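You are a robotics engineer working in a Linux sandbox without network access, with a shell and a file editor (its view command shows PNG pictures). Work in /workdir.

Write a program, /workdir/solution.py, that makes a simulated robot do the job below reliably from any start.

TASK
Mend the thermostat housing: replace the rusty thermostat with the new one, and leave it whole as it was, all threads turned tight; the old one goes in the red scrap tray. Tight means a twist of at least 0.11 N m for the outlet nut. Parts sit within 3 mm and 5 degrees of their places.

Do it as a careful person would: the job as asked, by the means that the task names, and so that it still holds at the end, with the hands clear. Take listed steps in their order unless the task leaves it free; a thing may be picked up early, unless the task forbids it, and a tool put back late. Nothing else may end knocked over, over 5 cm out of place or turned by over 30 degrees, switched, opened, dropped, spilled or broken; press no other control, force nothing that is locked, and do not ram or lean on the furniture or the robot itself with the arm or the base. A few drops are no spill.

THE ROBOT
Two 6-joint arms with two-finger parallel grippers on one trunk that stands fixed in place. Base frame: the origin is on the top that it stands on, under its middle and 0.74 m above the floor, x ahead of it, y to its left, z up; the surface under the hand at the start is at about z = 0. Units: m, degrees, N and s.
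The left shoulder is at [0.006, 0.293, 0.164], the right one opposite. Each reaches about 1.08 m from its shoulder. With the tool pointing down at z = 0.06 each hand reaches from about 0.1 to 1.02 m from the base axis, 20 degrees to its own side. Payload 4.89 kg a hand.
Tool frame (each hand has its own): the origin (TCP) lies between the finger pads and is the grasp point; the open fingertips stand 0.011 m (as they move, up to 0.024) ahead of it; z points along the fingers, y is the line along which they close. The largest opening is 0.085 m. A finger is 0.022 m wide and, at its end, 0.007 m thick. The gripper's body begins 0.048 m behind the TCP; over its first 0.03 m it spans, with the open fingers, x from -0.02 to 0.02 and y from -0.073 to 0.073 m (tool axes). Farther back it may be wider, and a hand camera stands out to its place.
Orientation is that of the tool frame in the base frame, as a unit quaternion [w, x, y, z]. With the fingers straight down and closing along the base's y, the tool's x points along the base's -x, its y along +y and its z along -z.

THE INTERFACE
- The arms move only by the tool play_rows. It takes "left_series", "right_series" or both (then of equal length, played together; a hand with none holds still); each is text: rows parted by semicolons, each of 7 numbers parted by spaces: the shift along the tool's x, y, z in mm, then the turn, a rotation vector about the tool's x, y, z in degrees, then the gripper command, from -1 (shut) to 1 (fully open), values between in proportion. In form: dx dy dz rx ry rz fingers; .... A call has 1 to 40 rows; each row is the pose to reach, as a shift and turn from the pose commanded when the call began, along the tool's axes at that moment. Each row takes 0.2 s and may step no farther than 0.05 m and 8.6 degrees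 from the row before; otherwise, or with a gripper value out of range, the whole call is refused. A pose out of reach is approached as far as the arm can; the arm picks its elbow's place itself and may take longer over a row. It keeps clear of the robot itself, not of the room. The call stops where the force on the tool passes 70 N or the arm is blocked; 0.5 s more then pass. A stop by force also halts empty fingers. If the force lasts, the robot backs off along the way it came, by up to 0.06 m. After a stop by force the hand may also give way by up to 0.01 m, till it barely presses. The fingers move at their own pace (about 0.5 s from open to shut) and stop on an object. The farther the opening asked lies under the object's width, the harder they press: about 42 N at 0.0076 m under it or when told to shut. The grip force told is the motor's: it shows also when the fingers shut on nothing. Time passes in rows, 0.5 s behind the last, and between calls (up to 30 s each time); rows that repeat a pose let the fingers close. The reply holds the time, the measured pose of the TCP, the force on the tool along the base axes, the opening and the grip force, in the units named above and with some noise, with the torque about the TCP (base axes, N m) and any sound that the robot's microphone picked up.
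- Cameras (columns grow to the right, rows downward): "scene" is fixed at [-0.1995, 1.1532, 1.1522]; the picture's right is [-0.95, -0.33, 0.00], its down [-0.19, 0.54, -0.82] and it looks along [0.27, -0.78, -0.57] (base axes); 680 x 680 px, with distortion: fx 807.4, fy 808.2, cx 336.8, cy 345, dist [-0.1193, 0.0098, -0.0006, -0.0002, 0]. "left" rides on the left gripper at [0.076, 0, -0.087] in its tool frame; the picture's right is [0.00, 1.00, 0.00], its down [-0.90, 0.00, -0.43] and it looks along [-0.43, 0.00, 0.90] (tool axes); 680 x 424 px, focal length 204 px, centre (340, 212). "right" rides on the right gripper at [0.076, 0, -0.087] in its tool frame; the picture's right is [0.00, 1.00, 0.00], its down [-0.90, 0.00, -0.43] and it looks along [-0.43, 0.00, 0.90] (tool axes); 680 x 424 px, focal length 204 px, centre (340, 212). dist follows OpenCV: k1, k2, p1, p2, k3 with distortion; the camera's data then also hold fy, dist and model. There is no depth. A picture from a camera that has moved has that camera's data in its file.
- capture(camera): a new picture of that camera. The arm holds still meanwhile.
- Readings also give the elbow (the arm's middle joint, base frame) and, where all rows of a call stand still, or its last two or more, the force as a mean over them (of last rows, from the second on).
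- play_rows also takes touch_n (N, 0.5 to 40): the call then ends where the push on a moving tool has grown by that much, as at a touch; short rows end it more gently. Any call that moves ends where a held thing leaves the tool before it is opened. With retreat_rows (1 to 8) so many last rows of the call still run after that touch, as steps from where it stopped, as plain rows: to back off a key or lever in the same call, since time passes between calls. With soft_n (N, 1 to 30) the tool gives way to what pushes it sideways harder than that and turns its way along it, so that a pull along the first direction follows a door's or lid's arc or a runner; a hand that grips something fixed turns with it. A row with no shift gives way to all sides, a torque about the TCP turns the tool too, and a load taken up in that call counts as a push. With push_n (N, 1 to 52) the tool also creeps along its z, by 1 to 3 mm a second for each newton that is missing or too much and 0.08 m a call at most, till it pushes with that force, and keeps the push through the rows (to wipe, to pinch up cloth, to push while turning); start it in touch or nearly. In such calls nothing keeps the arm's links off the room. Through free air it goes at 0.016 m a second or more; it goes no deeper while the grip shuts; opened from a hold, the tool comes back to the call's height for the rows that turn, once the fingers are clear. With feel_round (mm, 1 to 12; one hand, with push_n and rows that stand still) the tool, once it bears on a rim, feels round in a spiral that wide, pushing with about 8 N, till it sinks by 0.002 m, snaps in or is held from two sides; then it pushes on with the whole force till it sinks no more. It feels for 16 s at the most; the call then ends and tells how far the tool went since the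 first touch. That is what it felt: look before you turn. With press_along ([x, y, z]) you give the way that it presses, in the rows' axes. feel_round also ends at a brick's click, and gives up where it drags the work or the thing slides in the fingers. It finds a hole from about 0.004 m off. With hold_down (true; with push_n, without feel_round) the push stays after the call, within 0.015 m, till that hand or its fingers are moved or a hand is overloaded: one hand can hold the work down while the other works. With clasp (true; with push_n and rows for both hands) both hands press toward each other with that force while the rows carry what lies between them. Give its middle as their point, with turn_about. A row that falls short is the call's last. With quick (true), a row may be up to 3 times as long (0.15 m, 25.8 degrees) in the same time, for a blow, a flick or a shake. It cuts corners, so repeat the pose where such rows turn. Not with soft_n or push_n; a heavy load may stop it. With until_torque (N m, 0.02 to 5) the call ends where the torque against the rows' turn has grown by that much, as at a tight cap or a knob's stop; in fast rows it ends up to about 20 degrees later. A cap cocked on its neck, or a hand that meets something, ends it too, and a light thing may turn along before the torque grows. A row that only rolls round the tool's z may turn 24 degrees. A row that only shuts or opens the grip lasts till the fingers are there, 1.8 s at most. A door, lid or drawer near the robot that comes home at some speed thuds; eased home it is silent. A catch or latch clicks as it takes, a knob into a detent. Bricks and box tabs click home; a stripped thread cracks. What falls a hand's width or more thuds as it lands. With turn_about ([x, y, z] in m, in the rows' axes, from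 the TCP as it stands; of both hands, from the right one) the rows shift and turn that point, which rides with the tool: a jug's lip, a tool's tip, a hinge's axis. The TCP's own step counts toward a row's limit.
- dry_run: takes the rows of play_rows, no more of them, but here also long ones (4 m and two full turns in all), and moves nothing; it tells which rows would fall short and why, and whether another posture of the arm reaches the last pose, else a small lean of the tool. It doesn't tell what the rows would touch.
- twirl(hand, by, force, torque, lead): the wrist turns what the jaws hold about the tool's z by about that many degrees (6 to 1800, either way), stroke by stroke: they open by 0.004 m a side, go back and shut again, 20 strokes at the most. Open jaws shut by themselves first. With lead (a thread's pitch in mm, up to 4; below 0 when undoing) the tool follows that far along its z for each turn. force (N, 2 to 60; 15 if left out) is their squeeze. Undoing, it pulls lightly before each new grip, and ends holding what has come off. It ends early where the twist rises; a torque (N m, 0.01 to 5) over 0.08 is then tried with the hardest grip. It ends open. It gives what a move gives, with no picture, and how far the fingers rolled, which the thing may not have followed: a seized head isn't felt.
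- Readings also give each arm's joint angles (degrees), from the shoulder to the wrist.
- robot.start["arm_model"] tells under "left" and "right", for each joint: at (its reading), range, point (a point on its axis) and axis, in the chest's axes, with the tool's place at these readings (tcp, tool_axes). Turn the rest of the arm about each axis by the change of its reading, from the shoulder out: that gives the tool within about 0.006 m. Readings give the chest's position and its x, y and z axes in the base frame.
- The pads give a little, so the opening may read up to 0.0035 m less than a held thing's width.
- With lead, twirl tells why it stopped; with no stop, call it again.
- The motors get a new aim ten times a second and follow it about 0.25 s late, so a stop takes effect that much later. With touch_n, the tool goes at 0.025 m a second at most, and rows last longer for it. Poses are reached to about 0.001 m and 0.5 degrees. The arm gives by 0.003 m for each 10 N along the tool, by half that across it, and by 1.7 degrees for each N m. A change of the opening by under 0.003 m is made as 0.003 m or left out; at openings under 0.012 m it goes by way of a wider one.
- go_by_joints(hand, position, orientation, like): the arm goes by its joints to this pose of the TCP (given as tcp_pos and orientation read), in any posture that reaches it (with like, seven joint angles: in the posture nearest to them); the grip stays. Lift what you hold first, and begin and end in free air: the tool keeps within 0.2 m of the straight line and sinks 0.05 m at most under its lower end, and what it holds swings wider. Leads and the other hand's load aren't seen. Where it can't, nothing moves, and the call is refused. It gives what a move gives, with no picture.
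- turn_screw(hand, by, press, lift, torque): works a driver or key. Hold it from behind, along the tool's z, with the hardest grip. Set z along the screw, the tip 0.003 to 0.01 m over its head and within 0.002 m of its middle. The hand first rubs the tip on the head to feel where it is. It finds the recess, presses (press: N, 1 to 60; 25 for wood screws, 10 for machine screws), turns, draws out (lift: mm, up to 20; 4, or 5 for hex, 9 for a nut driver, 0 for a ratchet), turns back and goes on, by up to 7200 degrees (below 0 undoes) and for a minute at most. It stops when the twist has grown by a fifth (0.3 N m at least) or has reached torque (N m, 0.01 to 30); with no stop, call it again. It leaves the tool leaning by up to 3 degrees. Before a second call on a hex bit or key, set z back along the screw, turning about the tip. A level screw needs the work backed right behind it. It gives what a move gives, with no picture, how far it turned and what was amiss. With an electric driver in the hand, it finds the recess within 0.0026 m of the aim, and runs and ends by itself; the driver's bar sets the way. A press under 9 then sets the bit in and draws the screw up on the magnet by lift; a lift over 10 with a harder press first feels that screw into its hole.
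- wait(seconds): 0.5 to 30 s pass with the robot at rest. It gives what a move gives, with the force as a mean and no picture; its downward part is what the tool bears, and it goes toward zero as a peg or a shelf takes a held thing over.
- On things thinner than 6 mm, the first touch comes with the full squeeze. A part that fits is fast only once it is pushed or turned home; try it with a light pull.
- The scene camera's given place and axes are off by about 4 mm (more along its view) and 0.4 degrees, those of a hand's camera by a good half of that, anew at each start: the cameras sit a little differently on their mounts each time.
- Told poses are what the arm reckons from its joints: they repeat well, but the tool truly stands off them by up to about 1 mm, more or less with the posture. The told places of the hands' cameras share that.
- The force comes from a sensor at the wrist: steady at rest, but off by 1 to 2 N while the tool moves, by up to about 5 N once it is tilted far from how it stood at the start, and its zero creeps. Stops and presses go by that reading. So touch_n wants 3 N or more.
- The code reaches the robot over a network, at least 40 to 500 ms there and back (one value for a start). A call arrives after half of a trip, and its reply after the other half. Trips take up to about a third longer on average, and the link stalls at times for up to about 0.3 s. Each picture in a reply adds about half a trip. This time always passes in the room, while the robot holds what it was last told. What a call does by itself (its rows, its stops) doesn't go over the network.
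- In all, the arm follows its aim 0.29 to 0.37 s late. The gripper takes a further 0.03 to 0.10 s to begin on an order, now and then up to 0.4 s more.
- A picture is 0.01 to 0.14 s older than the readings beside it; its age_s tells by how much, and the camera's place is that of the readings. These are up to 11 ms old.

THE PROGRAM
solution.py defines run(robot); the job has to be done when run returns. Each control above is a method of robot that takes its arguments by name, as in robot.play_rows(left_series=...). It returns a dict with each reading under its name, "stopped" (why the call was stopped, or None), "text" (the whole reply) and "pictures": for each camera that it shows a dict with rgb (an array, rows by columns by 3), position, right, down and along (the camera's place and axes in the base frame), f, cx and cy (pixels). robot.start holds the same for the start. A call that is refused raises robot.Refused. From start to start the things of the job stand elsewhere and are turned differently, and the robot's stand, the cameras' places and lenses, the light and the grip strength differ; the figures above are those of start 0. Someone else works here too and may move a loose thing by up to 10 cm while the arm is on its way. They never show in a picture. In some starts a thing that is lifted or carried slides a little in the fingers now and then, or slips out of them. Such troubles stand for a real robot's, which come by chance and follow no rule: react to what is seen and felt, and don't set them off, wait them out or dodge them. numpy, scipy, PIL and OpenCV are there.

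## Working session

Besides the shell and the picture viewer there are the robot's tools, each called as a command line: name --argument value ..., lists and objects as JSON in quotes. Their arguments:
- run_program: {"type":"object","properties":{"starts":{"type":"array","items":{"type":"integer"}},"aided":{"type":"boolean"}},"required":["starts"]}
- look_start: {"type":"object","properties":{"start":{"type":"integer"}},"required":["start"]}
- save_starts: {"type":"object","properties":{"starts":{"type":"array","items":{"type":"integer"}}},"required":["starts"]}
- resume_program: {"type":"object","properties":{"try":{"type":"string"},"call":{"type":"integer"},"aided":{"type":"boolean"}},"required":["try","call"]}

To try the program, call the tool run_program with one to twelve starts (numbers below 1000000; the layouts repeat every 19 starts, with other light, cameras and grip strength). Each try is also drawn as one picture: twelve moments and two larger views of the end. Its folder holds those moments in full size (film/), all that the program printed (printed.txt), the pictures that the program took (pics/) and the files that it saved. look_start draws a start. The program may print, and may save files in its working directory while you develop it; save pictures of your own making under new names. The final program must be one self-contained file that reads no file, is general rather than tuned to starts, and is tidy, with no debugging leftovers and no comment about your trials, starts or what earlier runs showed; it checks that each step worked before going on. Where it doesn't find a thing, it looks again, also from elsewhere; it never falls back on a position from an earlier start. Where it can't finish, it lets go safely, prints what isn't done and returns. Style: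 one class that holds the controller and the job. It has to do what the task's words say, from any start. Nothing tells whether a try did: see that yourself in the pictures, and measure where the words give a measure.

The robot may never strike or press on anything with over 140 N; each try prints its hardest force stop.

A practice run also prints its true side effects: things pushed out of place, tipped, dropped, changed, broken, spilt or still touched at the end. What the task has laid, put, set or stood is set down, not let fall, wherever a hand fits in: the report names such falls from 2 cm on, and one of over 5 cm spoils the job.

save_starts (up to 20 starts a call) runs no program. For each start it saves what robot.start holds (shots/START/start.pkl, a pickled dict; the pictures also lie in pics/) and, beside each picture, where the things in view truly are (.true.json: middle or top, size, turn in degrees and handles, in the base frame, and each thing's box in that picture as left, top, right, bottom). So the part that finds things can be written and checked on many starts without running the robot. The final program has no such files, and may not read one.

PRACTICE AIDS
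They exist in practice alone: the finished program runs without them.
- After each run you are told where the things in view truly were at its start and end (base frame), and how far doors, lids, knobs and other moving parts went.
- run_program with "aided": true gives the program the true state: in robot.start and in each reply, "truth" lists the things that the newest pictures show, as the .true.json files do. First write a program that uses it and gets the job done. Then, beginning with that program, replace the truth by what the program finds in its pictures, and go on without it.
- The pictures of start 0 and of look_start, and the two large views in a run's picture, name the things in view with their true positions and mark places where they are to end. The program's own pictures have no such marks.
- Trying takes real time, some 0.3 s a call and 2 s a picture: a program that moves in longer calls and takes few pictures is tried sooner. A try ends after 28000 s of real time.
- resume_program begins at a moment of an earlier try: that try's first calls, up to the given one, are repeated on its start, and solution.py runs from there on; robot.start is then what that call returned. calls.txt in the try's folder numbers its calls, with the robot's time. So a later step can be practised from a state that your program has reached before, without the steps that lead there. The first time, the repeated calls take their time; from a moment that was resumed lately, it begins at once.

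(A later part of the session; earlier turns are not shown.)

```bash
cd /workdir && ls dev && wc -l dev/main.py && sed -n 1,420p dev/main.py
```

```text
base.py
data.py
e1.py
e2.py
e3.py
e4.py
e4r.py
e5.py
e6.py
ed.py
h_drop.py
h_park.py
hist.py
hook.py
lg.sh
main.py
main_v1.py
mont.py
off.py
t1.py
t10.py
t2.py
t3.py
t4.py
t5.py
t6.py
t7.py
t8.py
t9.py
util.py
vis.py
1069 dev/main.py
"""Mend the thermostat housing: swap the rusty thermostat for the new one.

The left hand does the work and its camera does the looking. Parts are modelled as a few convex
solids whose edges are fitted to the pictures. Poses are 4 x 4 matrices in the base frame; a
part's origin is the middle of its foot. A stance is the tool's (x, y, z, yaw, lean): with yaw
and lean 0 the fingers point down and close along y. Units: m, degrees, N.
"""
from itertools import product
from types import SimpleNamespace

import cv2
import numpy as np
from numpy.linalg import inv, norm
from scipy import ndimage
from scipy.optimize import least_squares
from scipy.spatial import ConvexHull
from scipy.spatial.transform import Rotation

UP = np.array([0.0, 0.0, 1.0])
RISE = np.array([0.0, 0.0, 1.0, 0.0, 0.0])
OPEN, SHUT = 0.085, 0.0
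YAW_RANGE = (-205, 135)

# The housing, in its own frame: the origin lies on the bench under the thermostat's seat.
STUDS = np.array([[-0.024, 0.053, 0.0], [0.056, 0.0, 0.0], [-0.024, -0.053, 0.0]])
THERMOSTAT_SEAT, GASKET_SEAT, NUT_SEAT = 0.037, 0.068, 0.080
LEAD, THREAD = 0.00125 / 360, 2160
TIGHT_ENOUGH, TIGHT = 0.13, 0.24

# Colours against the grey bench, as (least hue, greatest hue, least saturation).
RED, RUST, BRASS, BLUE = (-15, 15, 0.18), (15, 29, 0.3), (34, 58, 0.42), (205, 235, 0.16)

# The plan of the bench in front of the robot.
CELL = 0.004
PLAN = np.mgrid[-0.1:0.8:CELL, -0.6:0.7:CELL, 0:1][..., 0].transpose(1, 2, 0)
SHIFTS = (-0.15, -0.07), (0.05, 0.09)
MIDDLE = PLAN[norm(PLAN - (0.3, 0.05, 0), axis=2) < 0.3]


def frame(position=(0, 0, 0), yaw=0.0, tilt=0.0, roll=0.0):
    pose = np.eye(4)
    pose[:3, :3] = Rotation.from_euler("ZYZ", [yaw, tilt, roll], degrees=True).as_matrix()
    pose[:3, 3] = position
    return pose


def placed(pose, points):
    return np.asarray(points) @ pose[:3, :3].T + pose[:3, 3]


def yaw_of(pose):
    return (np.degrees(np.arctan2(-pose[0, 1], pose[1, 1])) + 215) % 360 - 215


def tilt_of(pose):
    return np.degrees(np.arccos(np.clip(pose[2, 2], -1, 1)))


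def tool(stance):
    return frame(stance[:3], stance[3], 180 - stance[4])


def stance_of(pose):
    return np.r_[pose[:3, 3], yaw_of(pose), np.degrees(np.arctan2(-pose[2, 0], -pose[2, 2]))]


def between(stances, count):
    """So many stances on each leg of the way through the given ones."""
    return np.vstack([np.linspace(a, b, count + 1)[1:] for a, b in zip(stances, stances[1:])])


def fingertip(opening):
    """How far the fingertips stand ahead of the TCP."""
    return 0.0242 - 0.0132 * (opening / OPEN) ** 3


def block(xs, ys, zs):
    return np.array(list(product(xs, ys, zs)), float)


def turned(*profile, sides=24, about=((0, 0, 0),)):
    """The corners of a round or many-sided shape, from its (radius, height) pairs."""
    angles = np.arange(sides) * 2 * np.pi / sides
    corners = [[r * np.cos(a), r * np.sin(a), z] for r, z in profile for a in angles]
    return np.vstack([np.add(corners, middle) for middle in about])


def shape(solids, lines=(), spacing=0.003):
    """Convex solids and closed lines; an edge sample is a point, a way and two face normals."""
    def samples(a, b, one, other):
        count = max(1, round(norm(b - a) / spacing))
        return [[a + (b - a) * (i + 0.5) / count, (b - a) / norm(b - a), one, other]
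                for i in range(count)]

    edges, planes = [], []
    for corners in solids:
        hull = ConvexHull(corners)
        normals = hull.equations[:, :3]
        planes.append(np.unique(hull.equations.round(6), axis=0))
        for (face, k), other in np.ndenumerate(hull.neighbors):
            if face < other and normals[face] @ normals[other] < 0.9999:
                ends = corners[np.delete(hull.simplices[face], k)]
                edges += samples(*ends, normals[face], normals[other])
    for line in lines:
        for a, b in zip(line, np.roll(line, 1, axis=0)):
            edges += samples(a, b, UP, -UP)
    corners = np.vstack(solids)
    return dict(solids=solids, planes=planes, edges=np.array(edges), corners=corners,
                height=corners[:, 2].max(), radius=norm(corners[:, :2], axis=1).max())


def make_part(name, colour, form, **handling):
    """A part's handling: grasp is the fingertips' place on it, rests are the (tilt, roll) that it
    can fall over to, sections the (radius, height) to take it by when it lies top up or top down.
    """
    usual = dict(symmetry=360, rests=(), least_score=0.42, pose=None, seat=None, hold=None)
    return SimpleNamespace(name=name, colour=colour, **form, **{**usual, **handling})


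def make_nut(name):
    form = shape([turned((0.0085, 0), (0.0085, 0.002)),
                  turned((0.0075, 0.002), (0.0075, 0.012), sides=6)],
                 [turned((0.0042, 0.012)), turned((0.0042, 0))], spacing=0.0014)
    return make_part(name, None, form, symmetry=60, grasp=(0, 0, 0.0038), width=0.013,
                     opening=0.023, grasp_yaws=range(0, 360, 60), undone=0.0,
                     rests=((180, 0), (96, 0), (100, 30)), sections=[(0.0085, 0.001)] * 2)


def make_thermostat(name, colour):
    bridge = np.vstack([block((-half, half), (-0.006, 0.006), [z])
                        for half, z in ((0.0155, 0.0365), (0.0128, 0.0505))])
    form = shape([turned((0.012, 0), (0.012, 0.03)), turned((0.0256, 0.0305), (0.0256, 0.0317)),
                  turned((0.0175, 0.0317), (0.016, 0.0365)), bridge], spacing=0.002)
    return make_part(name, colour, form, symmetry=180, grasp=(0, 0, 0.0388), width=0.012,
                     opening=0.026, grasp_yaws=(0, 180),
                     rests=tuple(product((66, 126), (0, 45, 90, 135))),
                     sections=[(0.0256, 0.0305), (0.012, 0.014)])


def make_outlet():
    form = shape([turned((0.0134, 0.003), (0.0134, 0.012), about=STUDS),
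                  turned((0.027, 0.012), (0.027, 0.027), (0.016, 0.045)),
                  turned((0.0162, 0.045), (0.0162, 0.079))], [turned((0.0131, 0.079))])
    return make_part("outlet", None, form, grasp=(0, 0, 0.043), width=0.0335, opening=0.06,
                     grasp_yaws=(0, -45, 45))


def make_gasket():
    form = shape([turned((0.0134, 0), (0.0134, 0.003), about=STUDS),
                  block((-0.0555, -0.037), (-0.011, 0.011), (0, 0.003)),
                  block((-0.0585, -0.0555), (-0.011, 0.011), (0, 0.017))])
    return make_part("gasket", BLUE, form, grasp=(-0.057, 0, 0.006), width=0.003, opening=0.016,
                     grasp_yaws=(-90, 90), loose=False)


def make_tray():
    box = block((-0.07, 0.07), (-0.05, 0.05), (0, 0.028))
    form = shape([box], [box[[1, 3, 7, 5]]], spacing=0.005)
    return make_part("scrap tray", RED, form, symmetry=180, least_score=0.55)


def housing_solids():
    return [block((-0.04, 0.06), (-0.11, 0.11), (0, 0.025)),
            block((-0.008, 0.032), (-0.122, 0.122), (0, 0.056)),
            block((-0.062, 0), (-0.03, -0.01), (0, 0.05)),
            turned((0.0134, 0), (0.0134, GASKET_SEAT), about=STUDS),
            *(turned((0.005, 0), (0.005, 0.09), about=[stud]) for stud in STUDS)]


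def finger_solids(opening):
    """The palm, the pads and the finger links in the tool frame, as clouds of points."""
    tip, half = fingertip(opening), opening / 2
    pad = block((-0.011, 0.011), (half, half + 0.014), (tip, tip - 0.044))
    knuckle = block((-0.018, 0, 0.018), (half, half + 0.017, half + 0.034), [tip - 0.044])
    root = block((-0.018, 0, 0.018), (0.01, 0.04, 0.066 + opening / 10), [-0.068])
    link = np.vstack(np.linspace(knuckle, root, 4))
    palm = block((-0.02, 0, 0.02), (-0.04, -0.02, 0, 0.02, 0.04), (-0.048, -0.1))
    return [palm, pad, link, pad * [1, -1, 1], link * [1, -1, 1]]


def cells(points):
    index = np.rint((np.asarray(points)[..., :2] - PLAN[0, 0, :2]) / CELL).astype(int)
    return tuple(np.moveaxis(np.clip(index, 0, np.array(PLAN.shape[:2]) - 1), -1, 0))


def distances(point):
    """How far each cell of the plan lies from a point."""
    return norm(PLAN[..., :2] - np.asarray(point)[:2], axis=-1)


def paint(image, pixels, value):
    hull = cv2.convexHull(np.rint(np.clip(pixels, -4000, 4000)).astype(np.int32))
    cv2.fillConvexPoly(image, hull, float(value))


def sample(image, pixels):
    """The image's values at any array of (column, row) places; 0 outside it."""
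    count = pixels.size // 2
    table = np.resize(pixels.astype(np.float32), (count // 500 + 1, 500, 2))
    values = cv2.remap(image, table, None, cv2.INTER_LINEAR).reshape(-1, *image.shape[2:])
    return values[:count].reshape(*pixels.shape[:-1], *image.shape[2:])


def nudge(amounts):
    """The pose for a shift and a rotation vector in radians."""
    pose = frame(amounts[:3])
    pose[:3, :3] = Rotation.from_rotvec(amounts[3:]).as_matrix()
    return pose


class ThermostatJob:
    """The controller and the job. A step that goes wrong raises RuntimeError and is redone."""

    def __init__(self, robot):
        self.robot, self.state = robot, robot.start
        self.hand = self.aim = self.opening = None
        self.bases = [np.array(robot.start["arm_model"][side]["point"][0][:2])
                      for side in ("left", "right")]
        self.mount, self.bench_colour = np.eye(4), None
        self.views, self.first_views, self.close_views = [], [], []
        self.clutter, self.heights = None, np.full(PLAN.shape[:2], 0.27)
        self.housing = self.load = None
        self.release_lean = 0.0
        self.nuts = [make_nut(f"{side} nut") for side in ("left", "far", "right")]
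        self.old = make_thermostat("rusty thermostat", RUST)
        self.new = make_thermostat("new thermostat", BRASS)
        self.outlet, self.gasket, self.tray = make_outlet(), make_gasket(), make_tray()

    # ---- Moving ----

    def use(self, hand):
        self.hand = hand
        self.aim, self.opening = self.measured(), self.reading("gripper_width")

    def reading(self, name):
        return self.state[f"{self.hand}_{name}"]

    def measured(self):
        pose = frame(self.reading("tcp_pos"))
        pose[:3, :3] = Rotation.from_quat(np.roll(self.reading("orientation"), -1)).as_matrix()
        return pose

    @property
    def stance(self):
        return stance_of(self.aim)

    def series(self, path):
        rows = []
        for stance, opening in path:
            step = inv(self.aim) @ tool(stance)
            turn = Rotation.from_matrix(step[:3, :3]).as_rotvec(degrees=True)
            numbers = *step[:3, 3] * 1000, *turn, min(1, 2 * opening / OPEN - 1)
            rows.append(" ".join(f"{number:.3f}" for number in numbers))
        return {f"{self.hand}_series": "; ".join(rows)}

    def play(self, path, **options):
        """Play (stance, opening) rows; True if they ended at the touch or torque asked for."""
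        self.state = self.robot.play_rows(**self.series(path), **options)
        stopped, measured = self.state["stopped"] or "", self.measured()
        self.aim, self.opening = tool(path[-1][0]), path[-1][1]
        if "measured one" in stopped or "feel_round" in options:
            self.aim = measured
        elif stopped or "push_n" in options:
            self.aim[2, 3] = measured[2, 3]
        if self.load and self.reading("gripper_width") < 0.4 * self.load.width:
            lost, self.load = self.load, None
            lost.pose = frame((measured @ lost.hold)[:3, 3] * [1, 1, 0])
            raise RuntimeError(f"the {lost.name} slipped out of the fingers")
        if stopped and "asked" not in stopped and "feel_round" not in options:
            raise RuntimeError(stopped)
        if norm(measured[:3, 3] - self.aim[:3, 3]) > 0.012:
            self.aim = measured
            raise RuntimeError("the arm fell short of its aim")
        return bool(stopped)

    def go(self, stance, opening=None):
        """A straight, eased move through free air."""
        opening = self.opening if opening is None else opening
        limits = np.array([0.024 if self.load else 0.045, 8.0])
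        way = stance - self.stance
        count = int(np.ceil(1.5 * max(*[norm(way[:3]), norm(way[3:])] / limits, 0.1)))
        legs = -(-count // 28)
        for end in np.linspace(self.stance, stance, legs + 1)[1:]:
            start, s = self.stance, np.r_[np.linspace(0, 1, -(-count // legs) + 1)[1:], 1]
            self.play([(start + (end - start) * k, opening) for k in s * s * (3 - 2 * s)])
        error = inv(self.aim) @ self.measured()
        error = np.r_[error[:3, 3], Rotation.from_matrix(error[:3, :3]).as_rotvec()]
        self.aim = self.aim @ nudge(error * (1.0 if norm(error[:3]) > 0.0012 else 0.4))

    def settle(self, stance):
        """Go to a stance, and again while the hand is still a little off it."""
        for _ in range(3):
            error = stance_of(self.measured()) - stance
            if norm(error[:3]) > 0.0008 or norm(error[3:]) > 1:
                self.go(stance)

    def routes(self, stance, opening):
        """Ways to a stance over whatever stands there: straight, and by the bench's middle."""
        here, widths = self.stance, np.unique(np.linspace(self.opening, opening, 4))
        for via in ([], [np.r_[0.4, 0.05, 0, end[3:]] for end in (here, stance)]):
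            corners = np.array([here, *via, stance])
            height = max(self.lowest(*case) for case in product(between(corners, 50), widths))
            corners[:, 2] = np.maximum(corners[:, 2], height)
            yield [*corners, stance]

    def in_reach(self, route):
        path = [(stance, self.opening) for stance in between([self.stance, *route], 8)]
        return "every row is in reach" in self.robot.dry_run(**self.series(path))["text"]

    def reachable(self, stance, opening):
        return (YAW_RANGE[0] <= stance[3] <= YAW_RANGE[1]
                and any(map(self.in_reach, self.routes(stance, opening))))

    def fly(self, stance, opening):
        """Go to a stance by the first way that the arm can follow, else as near as it gets."""
        for route in self.routes(stance, opening):
            if self.in_reach(route):
                break
        if route[0][2] > self.stance[2] + 0.002:
            self.go(route[0])
        for corner in route[1:-1]:
            self.go(corner, opening)
        if route[-2][2] > stance[2]:
            self.go(stance)

    def creep(self, height, force=4):
        """Go straight up or down to a height, slowly; True if a touch came first."""
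        start = self.stance
        count = int(np.clip(np.ceil(abs(height - start[2]) / 0.0025), 1, 40))
        path = np.linspace(start, start + RISE * (height - start[2]), count + 1)[1:]
        return self.play([(stance, self.opening) for stance in path], touch_n=force)

    def press(self, force, **options):
        self.play([(self.stance, self.opening)] * 2, push_n=force, **options)

    def grip(self, opening):
        self.play([(self.stance, opening)] * 2)
        return self.reading("gripper_width")

    def resistance(self, shift):
        """The force with which the thing in the fingers holds against a small shift."""
        start = self.stance
        self.play([(start + np.r_[shift, 0, 0], SHUT)] * 3)
        pulled = np.array(self.reading("ft_force"))
        self.play([(start, SHUT)] * 3)
        return (self.reading("ft_force") - pulled) @ shift / norm(shift)

    def twist(self, stance):
        """Step to a stance; gives the torque about the vertical against a clockwise turn."""
        self.play([(stance, self.opening)] * 4)
        return self.reading("moment")[2]

    def lowest(self, stance, opening):
        """The least height of the TCP at which hand, wrist and load clear the bench's things."""
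        pose = tool(stance)
        body = [*finger_solids(opening),
                block(np.linspace(-0.055, 0.1, 9), (-0.018, 0.018), (-0.083, -0.11)),
                turned((0.04, -0.105), (0.04, -0.14), (0.045, -0.18), sides=12)]
        if self.load:
            body.append(placed(self.load.hold, self.load.corners))
        wrist = placed(pose, -0.242 * UP)
        dx, dy = self.bases[0] - wrist[:2]
        joints = block(np.linspace(-0.06, 0.2, 9), np.linspace(-0.13, 0.11, 8), [-0.06])
        points = np.vstack([placed(pose, np.vstack(body)),
                            placed(frame(wrist, np.degrees(np.arctan2(dy, dx))), joints)])
        return stance[2] + (self.heights[cells(points)] - points[:, 2]).max()

    # ---- Seeing ----

    def look(self):
        picture = self.robot.capture(camera=self.hand)["pictures"][self.hand]
        camera = frame(picture["position"])
        camera[:3, :3] = np.column_stack([picture[axis] for axis in ("right", "down", "along")])
        rgb = picture["rgb"].astype(np.float32)
        view = SimpleNamespace(camera=camera, f=picture["f"],
                               centre=np.array([picture["cx"], picture["cy"]]) - 0.5,
                               image=cv2.GaussianBlur(rgb, (0, 0), 0.7),
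                               clear=np.ones(rgb.shape[:2], np.float32))
        blocking = finger_solids(self.reading("gripper_width"))
        if self.load:
            blocking.append(placed(self.load.hold, self.load.corners))
        for corners in blocking:
            paint(view.clear, self.project(view, placed(self.measured(), corners)), 0)
        view.clear = cv2.erode(view.clear, np.ones((5, 5)))
        level = cv2.GaussianBlur(rgb.mean(2), (0, 0), 3)[..., None] + 25
        gx, gy = (cv2.Sobel(view.image, -1, *way) / 8 / level for way in ((1, 0), (0, 1)))
        xx, yy, xy = (gx * gx).mean(2), (gy * gy).mean(2), (gx * gy).mean(2)
        grain = np.dstack([xx - yy, 2 * xy]) * (view.clear / (xx + yy + 0.02 ** 2))[..., None]
        view.grain = cv2.GaussianBlur(grain, (0, 0), 0.45)
        return view

    def project(self, view, points, mount=None):
        seen = placed(inv(view.camera @ (self.mount if mount is None else mount)), points)
        return seen[..., :2] / np.maximum(seen[..., 2:], 0.001) * view.f + view.centre

    def hsv(self, view):
        return cv2.split(cv2.cvtColor(view.image / self.bench_colour, cv2.COLOR_RGB2HSV))

    def coloured(self, view, colour):
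        hue, saturation, value = self.hsv(view)
        fits = (hue - colour[0]) % 360 <= colour[1] - colour[0]
        return np.float32(fits & (saturation >= colour[2]) & (value > 0.45))

    def ceiling(self, view):
        """For each pixel, the greatest height of what it shows: 0 for the bench, 1 if unknown."""
        hue, tint, shade = self.hsv(view)
        plain = (norm(cv2.blur(view.grain, (3, 3)), axis=2) < 0.4) & (tint < 0.22) & (shade < 1.9)
        labels = ndimage.label(ndimage.binary_opening(plain * view.clear, np.ones((3, 3))))[0]
        seen = sample(np.float32(labels), np.rint(self.project(view, MIDDLE)))
        ceiling = np.float32(np.where((hue < BRASS[1]) & (tint > 0.24), 0.052, 1))
        ceiling[(self.coloured(view, RED) > 0) & (tint > 0.24)] = 0.028
        for corners in self.known_solids():
            paint(ceiling, self.project(view, corners), 0.028)
        ceiling[view.clear == 0] = 1
        ceiling[labels == 1 + np.argmax(np.bincount(seen.astype(int), minlength=2)[1:])] = 0
        return ceiling

    def outline(self, part, view, pose):
        """The part's edges that a view should show: points, their pixels and the ways across."""
        eye = (inv(pose) @ view.camera @ self.mount)[:3, 3]
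```

```bash
cd /workdir && sed -n 420,800p dev/main.py
```

```text
        eye = (inv(pose) @ view.camera @ self.mount)[:3, 3]
        points, ways, one, other = part.edges.transpose(1, 0, 2)
        front = [((eye - points) * normal).sum(1) > 0 for normal in (one, other)]
        shown = (front[0] != front[1]) | (front[0] & ((one * other).sum(1) < 0.7))
        points, ways = points[shown], ways[shown]
        pixels = self.project(view, placed(pose, points))
        shown = sample(view.clear, pixels) > 0.5
        for planes in part.planes:
            slope = (eye - points) @ planes[:, :3].T + 1e-12
            cut = -(points @ planes[:, :3].T + planes[:, 3] + 0.0002) / slope
            shown &= np.where(slope < 0, cut, 0).max(1) >= np.where(slope > 0, cut, 1).min(1)
        along = self.project(view, placed(pose, points + 0.0001 * ways)) - pixels
        across = along[:, ::-1] * [1, -1] / (norm(along, axis=1, keepdims=True) + 1e-12)
        return points[shown], pixels[shown], across[shown]

    def search(self, part, views, poses, shifts, detail=80):
        """(score, pose) for each pose at its best shift, best first; a perfect match scores 1."""
        results = []
        for pose in poses:
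            scores = 0
            for view in views:
                points, _, across = self.outline(part, view, pose)
                every = len(points) // detail + 1
                (x, y), points = across[::every].T, placed(pose, points[::every])
                grain = sample(view.grain, self.project(view, points + shifts[:, None]))
                agreement = grain[..., 0] @ (x * x - y * y) + grain[..., 1] @ (2 * x * y)
                scores = scores + agreement / max(len(points), 25) / len(views)
            results.append((scores.max(), frame(shifts[scores.argmax()]) @ pose))
        return sorted(results, key=lambda result: -result[0])

    def match(self, part, view, pose, reach):
        """For each edge point: the nearest edge in the picture, the way across and a weight."""
        points, pixels, across = self.outline(part, view, pose)
        steps = np.arange(-reach - 0.5, reach + 0.51, 0.25)
        profile = sample(view.image, pixels[:, None] + across[:, None] * steps[:, None])
        profile /= profile.mean((1, 2), keepdims=True) + 25
        slope, steps = norm(profile[:, 4:] - profile[:, :-4], axis=2), steps[2:-2]
        slope *= slope == ndimage.maximum_filter1d(slope, 3, mode="constant", cval=9)
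        best = np.argmax(np.sqrt(slope) * np.exp(-0.5 * (steps / reach) ** 2), axis=1)
        weights = np.clip(slope[np.arange(len(best)), best] / 0.08 - 0.2, 0, 1)
        return points, pixels + across * steps[best, None], across * weights[:, None]

    def misfit(self, views, matches, pose, scale, mount=None):
        """How many pixels each matched edge lies off, with the far ones damped."""
        gaps = np.hstack([((self.project(view, placed(pose, points), mount) - pixels) * across).sum(1)
                          for view, (points, pixels, across) in zip(views, matches)])
        return np.sign(gaps) * scale * np.sqrt(np.log1p((gaps / scale) ** 2))

    def refine(self, part, views, pose, tilts=True):
        """Draw a pose onto the edges in the views; gives (score, pose)."""
        middle = frame(placed(pose, UP * part.height / 2))
        start, amounts = inv(middle) @ pose, np.zeros(6)
        leeway = np.array([0.005, 0.005, 0.003, 0.06 * tilts, 0.06 * tilts, 0.15])
        for reach in (3, 2, 1.5, 1.5):
            matches = [self.match(part, view, pose, reach) for view in views]
            amounts = least_squares(lambda x: np.r_[x, self.misfit(
                views, matches, middle @ nudge(x * leeway) @ start, reach / 4)],
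                amounts, max_nfev=12).x
            pose = middle @ nudge(amounts * leeway) @ start
        return self.search(part, views, [pose], np.zeros((1, 3)), detail=1000)[0]

    def recognise(self, part, views, guess):
        """The part's pose if the views show it near a point: upright, perched or fallen over."""
        best, best_pose = part.least_score, None
        lifts = np.arange(0, 0.03 if guess[2] > 0.03 else 0.001, 0.004)
        reach = 0.007 + 0.45 * part.radius
        span = np.arange(-reach, reach, 0.001 + 0.016 * part.radius)
        for lift, (tilt, roll) in [*product(lifts, [(0, 0)]), *product([0], part.rests)]:
            handicap = 0.13 if tilt % 180 else 0  # a lying part's flanks mirror the bench
            if best > 0.5 and (handicap or lift > 0.01):
                continue
            rest = frame(tilt=tilt, roll=roll)
            rest[:2, 3] = -placed(rest, UP * part.height / 2)[:2]
            rest[2, 3] = -placed(rest, part.corners)[:, 2].min() if tilt else lift
            yaws = np.arange(0, 360 if handicap else part.symmetry,
                             np.clip(0.17 / part.radius, 4, 15))
            found = self.search(part, views, [frame(guess, yaw) @ rest for yaw in yaws],
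                                block(span, span, [0]))
            tilts = len(views) > 1 and (part.radius > 0.02 or handicap > 0)
            for _, pose in found[:3]:
                score, pose = self.refine(part, views, pose, tilts)
                resting = abs(placed(pose, part.corners)[:, 2].min() - guess[2] - 0.002) < 0.004
                if score + handicap > best and (resting or not tilt):
                    best, best_pose = score + handicap, pose
        return best_pose

    def blobs(self, part, views):
        """For each cell of the plan, how much some view shows a blob like the part there."""
        evidence, sigma = 0, (0.55 * part.radius + 0.004) / CELL
        for view in views:
            if part.colour:
                likeness, height = self.coloured(view, part.colour), part.height / 2
            else:
                likeness, height = (self.ceiling(view) > 0.1) & (self.hsv(view)[2] > 0.8), 0.008
            seen = sample(likeness * view.clear, self.project(view, PLAN + UP * height))
            xx, xy, yy = (ndimage.gaussian_filter(seen, sigma, order) * sigma ** 2
                          for order in ((2, 0), (1, 1), (0, 2)))
            evidence = evidence + np.maximum(0, -(xx + yy) / 2 - np.hypot((xx - yy) / 2, xy))
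        return evidence

    def suggest(self, part, views):
        """Places on the bench where the views show something like the part, likeliest first."""
        evidence = self.blobs(part, views)
        possible = self.clutter < part.height + 2 * part.radius + 0.06
        if part.colour is None:  # bare metal counts only where there was none at first
            evidence -= ndimage.maximum_filter(self.blobs(part, self.first_views), 3)
            for nut in self.nuts:
                possible &= (distances(nut.pose[:, 3]) > 0.012) | (nut is part)
        peaks = possible & (evidence == ndimage.maximum_filter(evidence, 7)) & (evidence > 0.1)
        if part.pose is not None:
            evidence /= 1 + (distances(part.pose[:, 3]) / 0.2) ** 2
        return PLAN[peaks][np.argsort(-evidence[peaks])]

    def survey(self, shift=(0, 0)):
        """Look down from three places and work out how high things stand on the bench."""
        places = ((0.45, 0.32), (0.6, 0.06), (0.45, -0.2))
        self.views = []
        for place in places if self.stance[1] > 0.06 else places[::-1]:
            self.fly(np.r_[np.add(place, shift), 0.35, 0, -25.5], SHUT if self.load else OPEN)
            self.views.append(self.look())
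        bench = np.vstack([sample(view.image, self.project(view, MIDDLE)) for view in self.views])
        self.bench_colour = np.median(bench, axis=0) + 1
        self.first_views = self.first_views or self.views
        self.carve()

    def carve(self):
        """A column over the bench ends where some view sees past it to something lower."""
        self.clutter = np.full(PLAN.shape[:2], 0.27, np.float32)
        for view in self.views:
            headroom = 1 - self.ceiling(view)
            for height in np.r_[0:0.06:0.006, 0.06:0.27:0.015]:
                tall = self.clutter > height
                pixels = np.rint(self.project(view, PLAN[tall] + UP * height))
                free = 1 - sample(headroom, pixels) <= height
                self.clutter[tall] = np.where(free, height, self.clutter[tall])
        self.chart()

    def known_solids(self):
        if self.housing is None:
            return []
        solids = [placed(self.housing, corners) for corners in housing_solids()]
        if self.outlet.pose is self.outlet.seat:
            solids += [placed(self.outlet.pose, corners) for corners in self.outlet.solids]
        return solids

    def chart(self):
        """The heights that the hand keeps above: clutter, housing and robot, with a margin."""
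        heights = self.clutter.copy()
        for corners in self.known_solids():
            layer = np.zeros_like(heights)
            paint(layer, np.column_stack(cells(corners)[::-1]), corners[:, 2].max())
            heights = np.maximum(heights, layer)
        for middle, radius in ((self.bases[0], 0.085), (self.bases[1], 0.085), ((0, 0), 0.06)):
            heights[distances(middle) < radius] = 0.2
        heights = cv2.dilate(heights, cv2.getStructuringElement(cv2.MORPH_ELLIPSE, (7, 7)))
        self.heights = heights + 0.006 * (heights > 0)

    def inspect(self, part, guess):
        """Look at a place closely from three sides; the part's pose if it is there."""
        views = self.close_views = []
        for yaw in sorted((50, -45, -140), reverse=bool(self.stance[3] > -45)):
            for lean in (0, -25, 25):
                stance = stance_of(tool(np.r_[guess + UP * part.height, yaw, lean])
                                   @ frame(-UP * (0.045 + part.radius / 2)))
                extra = max(0, self.lowest(stance, OPEN) - stance[2])
                if extra < 0.09 and self.reachable(stance + RISE * extra, OPEN):
                    self.fly(stance + RISE * extra, OPEN)
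                    views.append(self.look())
                    break
        return self.recognise(part, views, guess) if views else None

    def guesses(self, part):
        """Places to look for a part: where it was last, then what surveys show like it."""
        nearby = []
        if part.pose is not None:
            seated = part.seat is not None and norm((part.pose - part.seat)[:2, 3]) < 0.03
            yield part.seat[:3, 3] if seated else part.pose[:3, 3] * [1, 1, 0]
            nearby = self.close_views
            self.survey()
        for shift in (None, *SHIFTS):
            if shift:
                self.survey(shift)
            yield from self.suggest(part, self.views + nearby)[:4]

    def locate(self, part):
        for guess in self.guesses(part):
            pose = self.inspect(part, guess)
            if pose is not None:
                part.pose = pose
                return
        raise RuntimeError(f"the {part.name} isn't to be seen")

    def spot_housing(self):
        """The rough pose of the outlet on the housing, from the round mouth of its neck."""
        found = []
        mouth = turned((0.0131, 0), (0.0162, 0), sides=12)
        top = UP * (GASKET_SEAT + self.outlet.height)
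        for view in self.views:
            pixels = self.project(view, PLAN[..., None, :] + top + mouth)
            x, y = np.moveaxis(pixels - self.project(view, PLAN[..., None, :] + top), -1, 0)
            grain = sample(cv2.GaussianBlur(view.grain, (0, 0), 1), pixels)
            score = ((grain[..., 0] * (x * x - y * y) + grain[..., 1] * 2 * x * y)
                     / (x * x + y * y + 1e-9)).mean(-1)
            peaks = score == ndimage.maximum_filter(score, 5)
            span = (-0.002, 0, 0.002)
            for place in PLAN[peaks][np.argsort(-score[peaks])[:3]]:
                poses = [frame(place + UP * GASKET_SEAT, yaw) for yaw in range(-180, 180, 3)]
                found += self.search(self.outlet, [view], poses, block(span, span, [0]))[:1]
        return max(found, key=lambda result: result[0])

    def calibrate(self, views, pose):
        """Solve for the outlet's pose and the camera's place on the hand together."""
        span, amounts = np.linspace(-0.014, 0.014, 29), np.zeros(9)
        poses = [self.search(self.outlet, [view], [pose], block(span, span, [0]))[0][1]
                 for view in views]
        poses = [self.refine(self.outlet, [view], seen, False)[1] for view, seen in zip(views, poses)]

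        def unpack(x):
            return pose @ frame([0.02 * x[0], 0.02 * x[1], 0], 10 * x[2]), nudge(0.004 * x[3:])

        for scale in (5, 0.5, 0.4):
            matches = [self.match(self.outlet, view, seen, 1.5) for view, seen in zip(views, poses)]
            amounts = least_squares(lambda x: np.r_[x, self.misfit(
                views, matches, unpack(x)[0], scale, unpack(x)[1])], amounts, max_nfev=30).x
            solved, self.mount = unpack(amounts)
            poses = [solved] * len(views)
        return self.search(self.outlet, views, poses[:1], np.zeros((1, 3)), detail=1000)[0]

    def gasket_clings(self):
        """Whether the gasket's blue tab shows under the outlet in the hand."""
        view = self.look()
        tab = block(np.linspace(-0.055, -0.043, 5), np.linspace(-0.008, 0.008, 5), [0.003])
        pixels = self.project(view, placed(self.measured() @ self.outlet.hold, tab))
        return sample(self.coloured(view, BLUE), pixels).mean() > 0.5

    # ---- Handling ----

    def take(self, part, stances, width, opening):
        """Shut the fingers on a part, from the first of the stances that is clear and in reach."""
        pose, part.pose = part.pose, part.pose.copy()
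        if pose[2, 3] < 0.03:
            middle = placed(pose, UP * part.height / 2)
            self.clutter[distances(middle) < 1.2 * part.radius + 0.016] = 0
        self.chart()

        def overlap(stance):
            return max(0, self.lowest(stance, opening) - stance[2] - 0.008)

        for stance in sorted(stances, key=overlap):
            if self.reachable(stance, opening):
                break
        else:
            raise RuntimeError(f"the hand can't get at the {part.name}")
        if overlap(stance) > 0.03:
            raise RuntimeError(f"there is no room for the hand round the {part.name}")
        top = max(placed(pose, part.corners)[:, 2].max() + fingertip(opening) + 0.008,
                  self.lowest(stance, opening))
        self.fly(stance + RISE * (top - stance[2]), opening)
        self.settle(stance + RISE * (top - stance[2]))
        if self.creep(stance[2]) and self.stance[2] > stance[2] + 0.003:
            raise RuntimeError(f"the fingers met something over the {part.name}")
        part.hold = inv(self.measured()) @ pose
        if abs(self.grip(SHUT) - width) > 0.0025:
            raise RuntimeError(f"the fingers missed the {part.name}")
        self.load, self.release_lean = part, stance[4]

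    def pick_up(self, part):
        """Take a part that stands upright by its grasp, and draw it up out of any seat."""
        upright = frame(placed(part.pose, part.grasp), yaw_of(part.pose))
        stances = [stance_of(upright @ tool([0, 0, 0.011 * abs(np.sin(np.radians(lean))), yaw, lean])
                             @ frame(-UP * fingertip(part.width)))
                   for lean in (0, -15, 15, -25, 25) for yaw in part.grasp_yaws]
        stances.sort(key=lambda stance: abs(stance[4]) + 0.01 * abs(stance[3] + 30))
        part.pose = upright @ frame(-np.array(part.grasp))
        self.take(part, stances, part.width, part.opening)
        part.hold[1, 3] -= placed(part.hold, part.grasp)[1]
        if part is not self.outlet:
            skew = (self.stance[3] - yaw_of(upright) + 15) % 30 - 15
            part.hold = part.hold @ frame(part.grasp, skew) @ frame(-np.array(part.grasp))
        if self.creep(self.stance[2] + (0.036 if part.pose[2, 3] > 0.03 else 0.01), 35):
            raise RuntimeError(f"the {part.name} doesn't come up")

    def pick_up_fallen(self, part):
        """Take a fallen part across a round section, so that leaning the hand will raise it."""
        x, y, z = part.pose[:3, 2]
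        headings = range(0, 360, 45) if z < -0.95 else [np.degrees(np.arctan2(y, x))]
        radius, height = part.sections[int(z < 0)]
        back = frame(UP * (0.42 * radius - fingertip(2 * radius)))
        stances = [stance_of(tool([*placed(part.pose, UP * height), heading + yaw, lean]) @ back)
                   for heading in headings
                   for yaw, lean in ((180, 16), (0, -20), (180, 1), (0, -1))]
        self.take(part, stances, 2 * radius, 2 * radius + 0.012)
        lean = self.release_lean
        self.release_lean = np.clip(lean - np.sign(lean) * tilt_of(part.pose), -55, 45)
        self.creep(self.stance[2] + 0.01, 20)

    def landing(self, place, yaw):
        """The stance in which the load, or else a fingertip, just touches down at a place."""
        part, turn = self.load, tool([0, 0, 0, yaw, self.release_lean])
        corners = np.vstack([placed(part.hold, part.corners), finger_solids(part.width)[1]])
        middle = placed(turn @ part.hold, UP * part.height / 2)
        return np.r_[place - [*middle[:2], placed(turn, corners)[:, 2].min()], yaw, self.release_lean]

    def free_spot(self):
        """A landing on bare bench, with room for the hand and a short, clear way there."""
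        part, here = self.load, self.stance
        room = ndimage.distance_transform_edt(self.heights == 0) * CELL - part.radius
        usable = (room > 0.015) & (abs(distances(self.bases[0]) - 0.56) < 0.23) & (PLAN[..., 0] > 0.14)
        places, room = PLAN[::4, ::4][usable[::4, ::4]], room[::4, ::4][usable[::4, ::4]]
        crossed = self.heights[cells(np.linspace(here[:3], places, 30))].mean(0)
        cost = norm((places - here[:3])[:, :2], axis=1) * (1 + 30 * crossed) - 4 * np.minimum(room, 0.05)
        for place in places[np.argsort(cost)]:
            for yaw in sorted(range(-150, 91, 30), key=lambda yaw: abs(yaw - here[3] / 2)):
                stance = self.landing(place, yaw)
                outward = place[:2] - self.bases[0]
                if (tool(stance)[:2, 2] @ outward / norm(outward) < 0.35
                        and self.lowest(stance, OPEN) < stance[2] + 0.002
                        and self.reachable(stance, SHUT)):
                    return stance
        raise RuntimeError(f"there is no free place for the {part.name}")

    def set_down(self, stance):
        self.fly(stance + RISE * 0.055, SHUT)
        if not self.creep(stance[2] - 0.008) or self.stance[2] > stance[2] + 0.012:
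            raise RuntimeError(f"the {self.load.name} didn't touch down where it should")
        self.release(stance)

    def release(self, stance):
        """Let go of the load, which stands where this stance puts it, and draw the hand off it."""
        part, self.load = self.load, None
        part.pose = tool(stance) @ part.hold
        self.grip(self.reading("gripper_width") + 0.014)
        top = placed(part.pose, part.corners)[:, 2].max()
        self.go(self.stance + RISE * max(0.01, top + 0.036 - self.stance[2]))
        near = distances(part.pose[:2, 3]) < part.radius
        self.clutter[near] = np.maximum(self.clutter[near], top)
        self.chart()

    def fetch(self, part):
        """Find a part and pick it up; one that leans or lies is first stood up on the bench."""
        for _ in range(6):
            self.locate(part)
            tilt = tilt_of(part.pose)
            if tilt < 30:
                self.pick_up(part)
            else:
                self.pick_up_fallen(part)
            if tilt < 7:
                return
            self.set_down(self.free_spot())
            self.survey()
        raise RuntimeError(f"the {part.name} won't stand upright")

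    def insert(self, part, depth):
        """Lower the load into its seat, press it home, let go and see that it sits right."""
        stances = [stance_of(part.seat @ frame(yaw=yaw) @ inv(part.hold))
                   for yaw in range(0, 360, part.symmetry)]
        stance = min(stances, key=lambda s: abs(s[3] + 35))
        self.fly(stance + RISE * (depth + 0.012), SHUT)
        self.settle(stance + RISE * (depth + 0.012))
        self.creep(stance[2] - 0.005, 6)
        if self.stance[2] > stance[2] + 0.002:
            self.press(10, feel_round=4)
        else:
            self.press(10)
        if self.stance[2] > stance[2] + 0.012:
            raise RuntimeError(f"the {part.name} doesn't go down into its place")
        self.release(stance)
        self.locate(part)
        error = inv(part.seat) @ part.pose
        skew = (yaw_of(error) + part.symmetry / 2) % part.symmetry - part.symmetry / 2
        if norm(error[:3, 3]) > 0.0028 or max(tilt_of(error), abs(skew)) > 4.5:
            raise RuntimeError(f"the {part.name} doesn't sit right")
        part.pose = part.seat

    # ---- Nuts ----

    def on_stud(self, nut, turn, lift=0.0, out=0.0):
        """The stance on a nut. At turn 0 the finger links stand farthest from the outlet's neck."""
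        x, y, _ = outward = (nut.seat - self.housing)[:3, 3] * [1, 1, 0]
        yaw = (np.degrees(np.arctan2(y, x)) + 100) % 180 - 100
```

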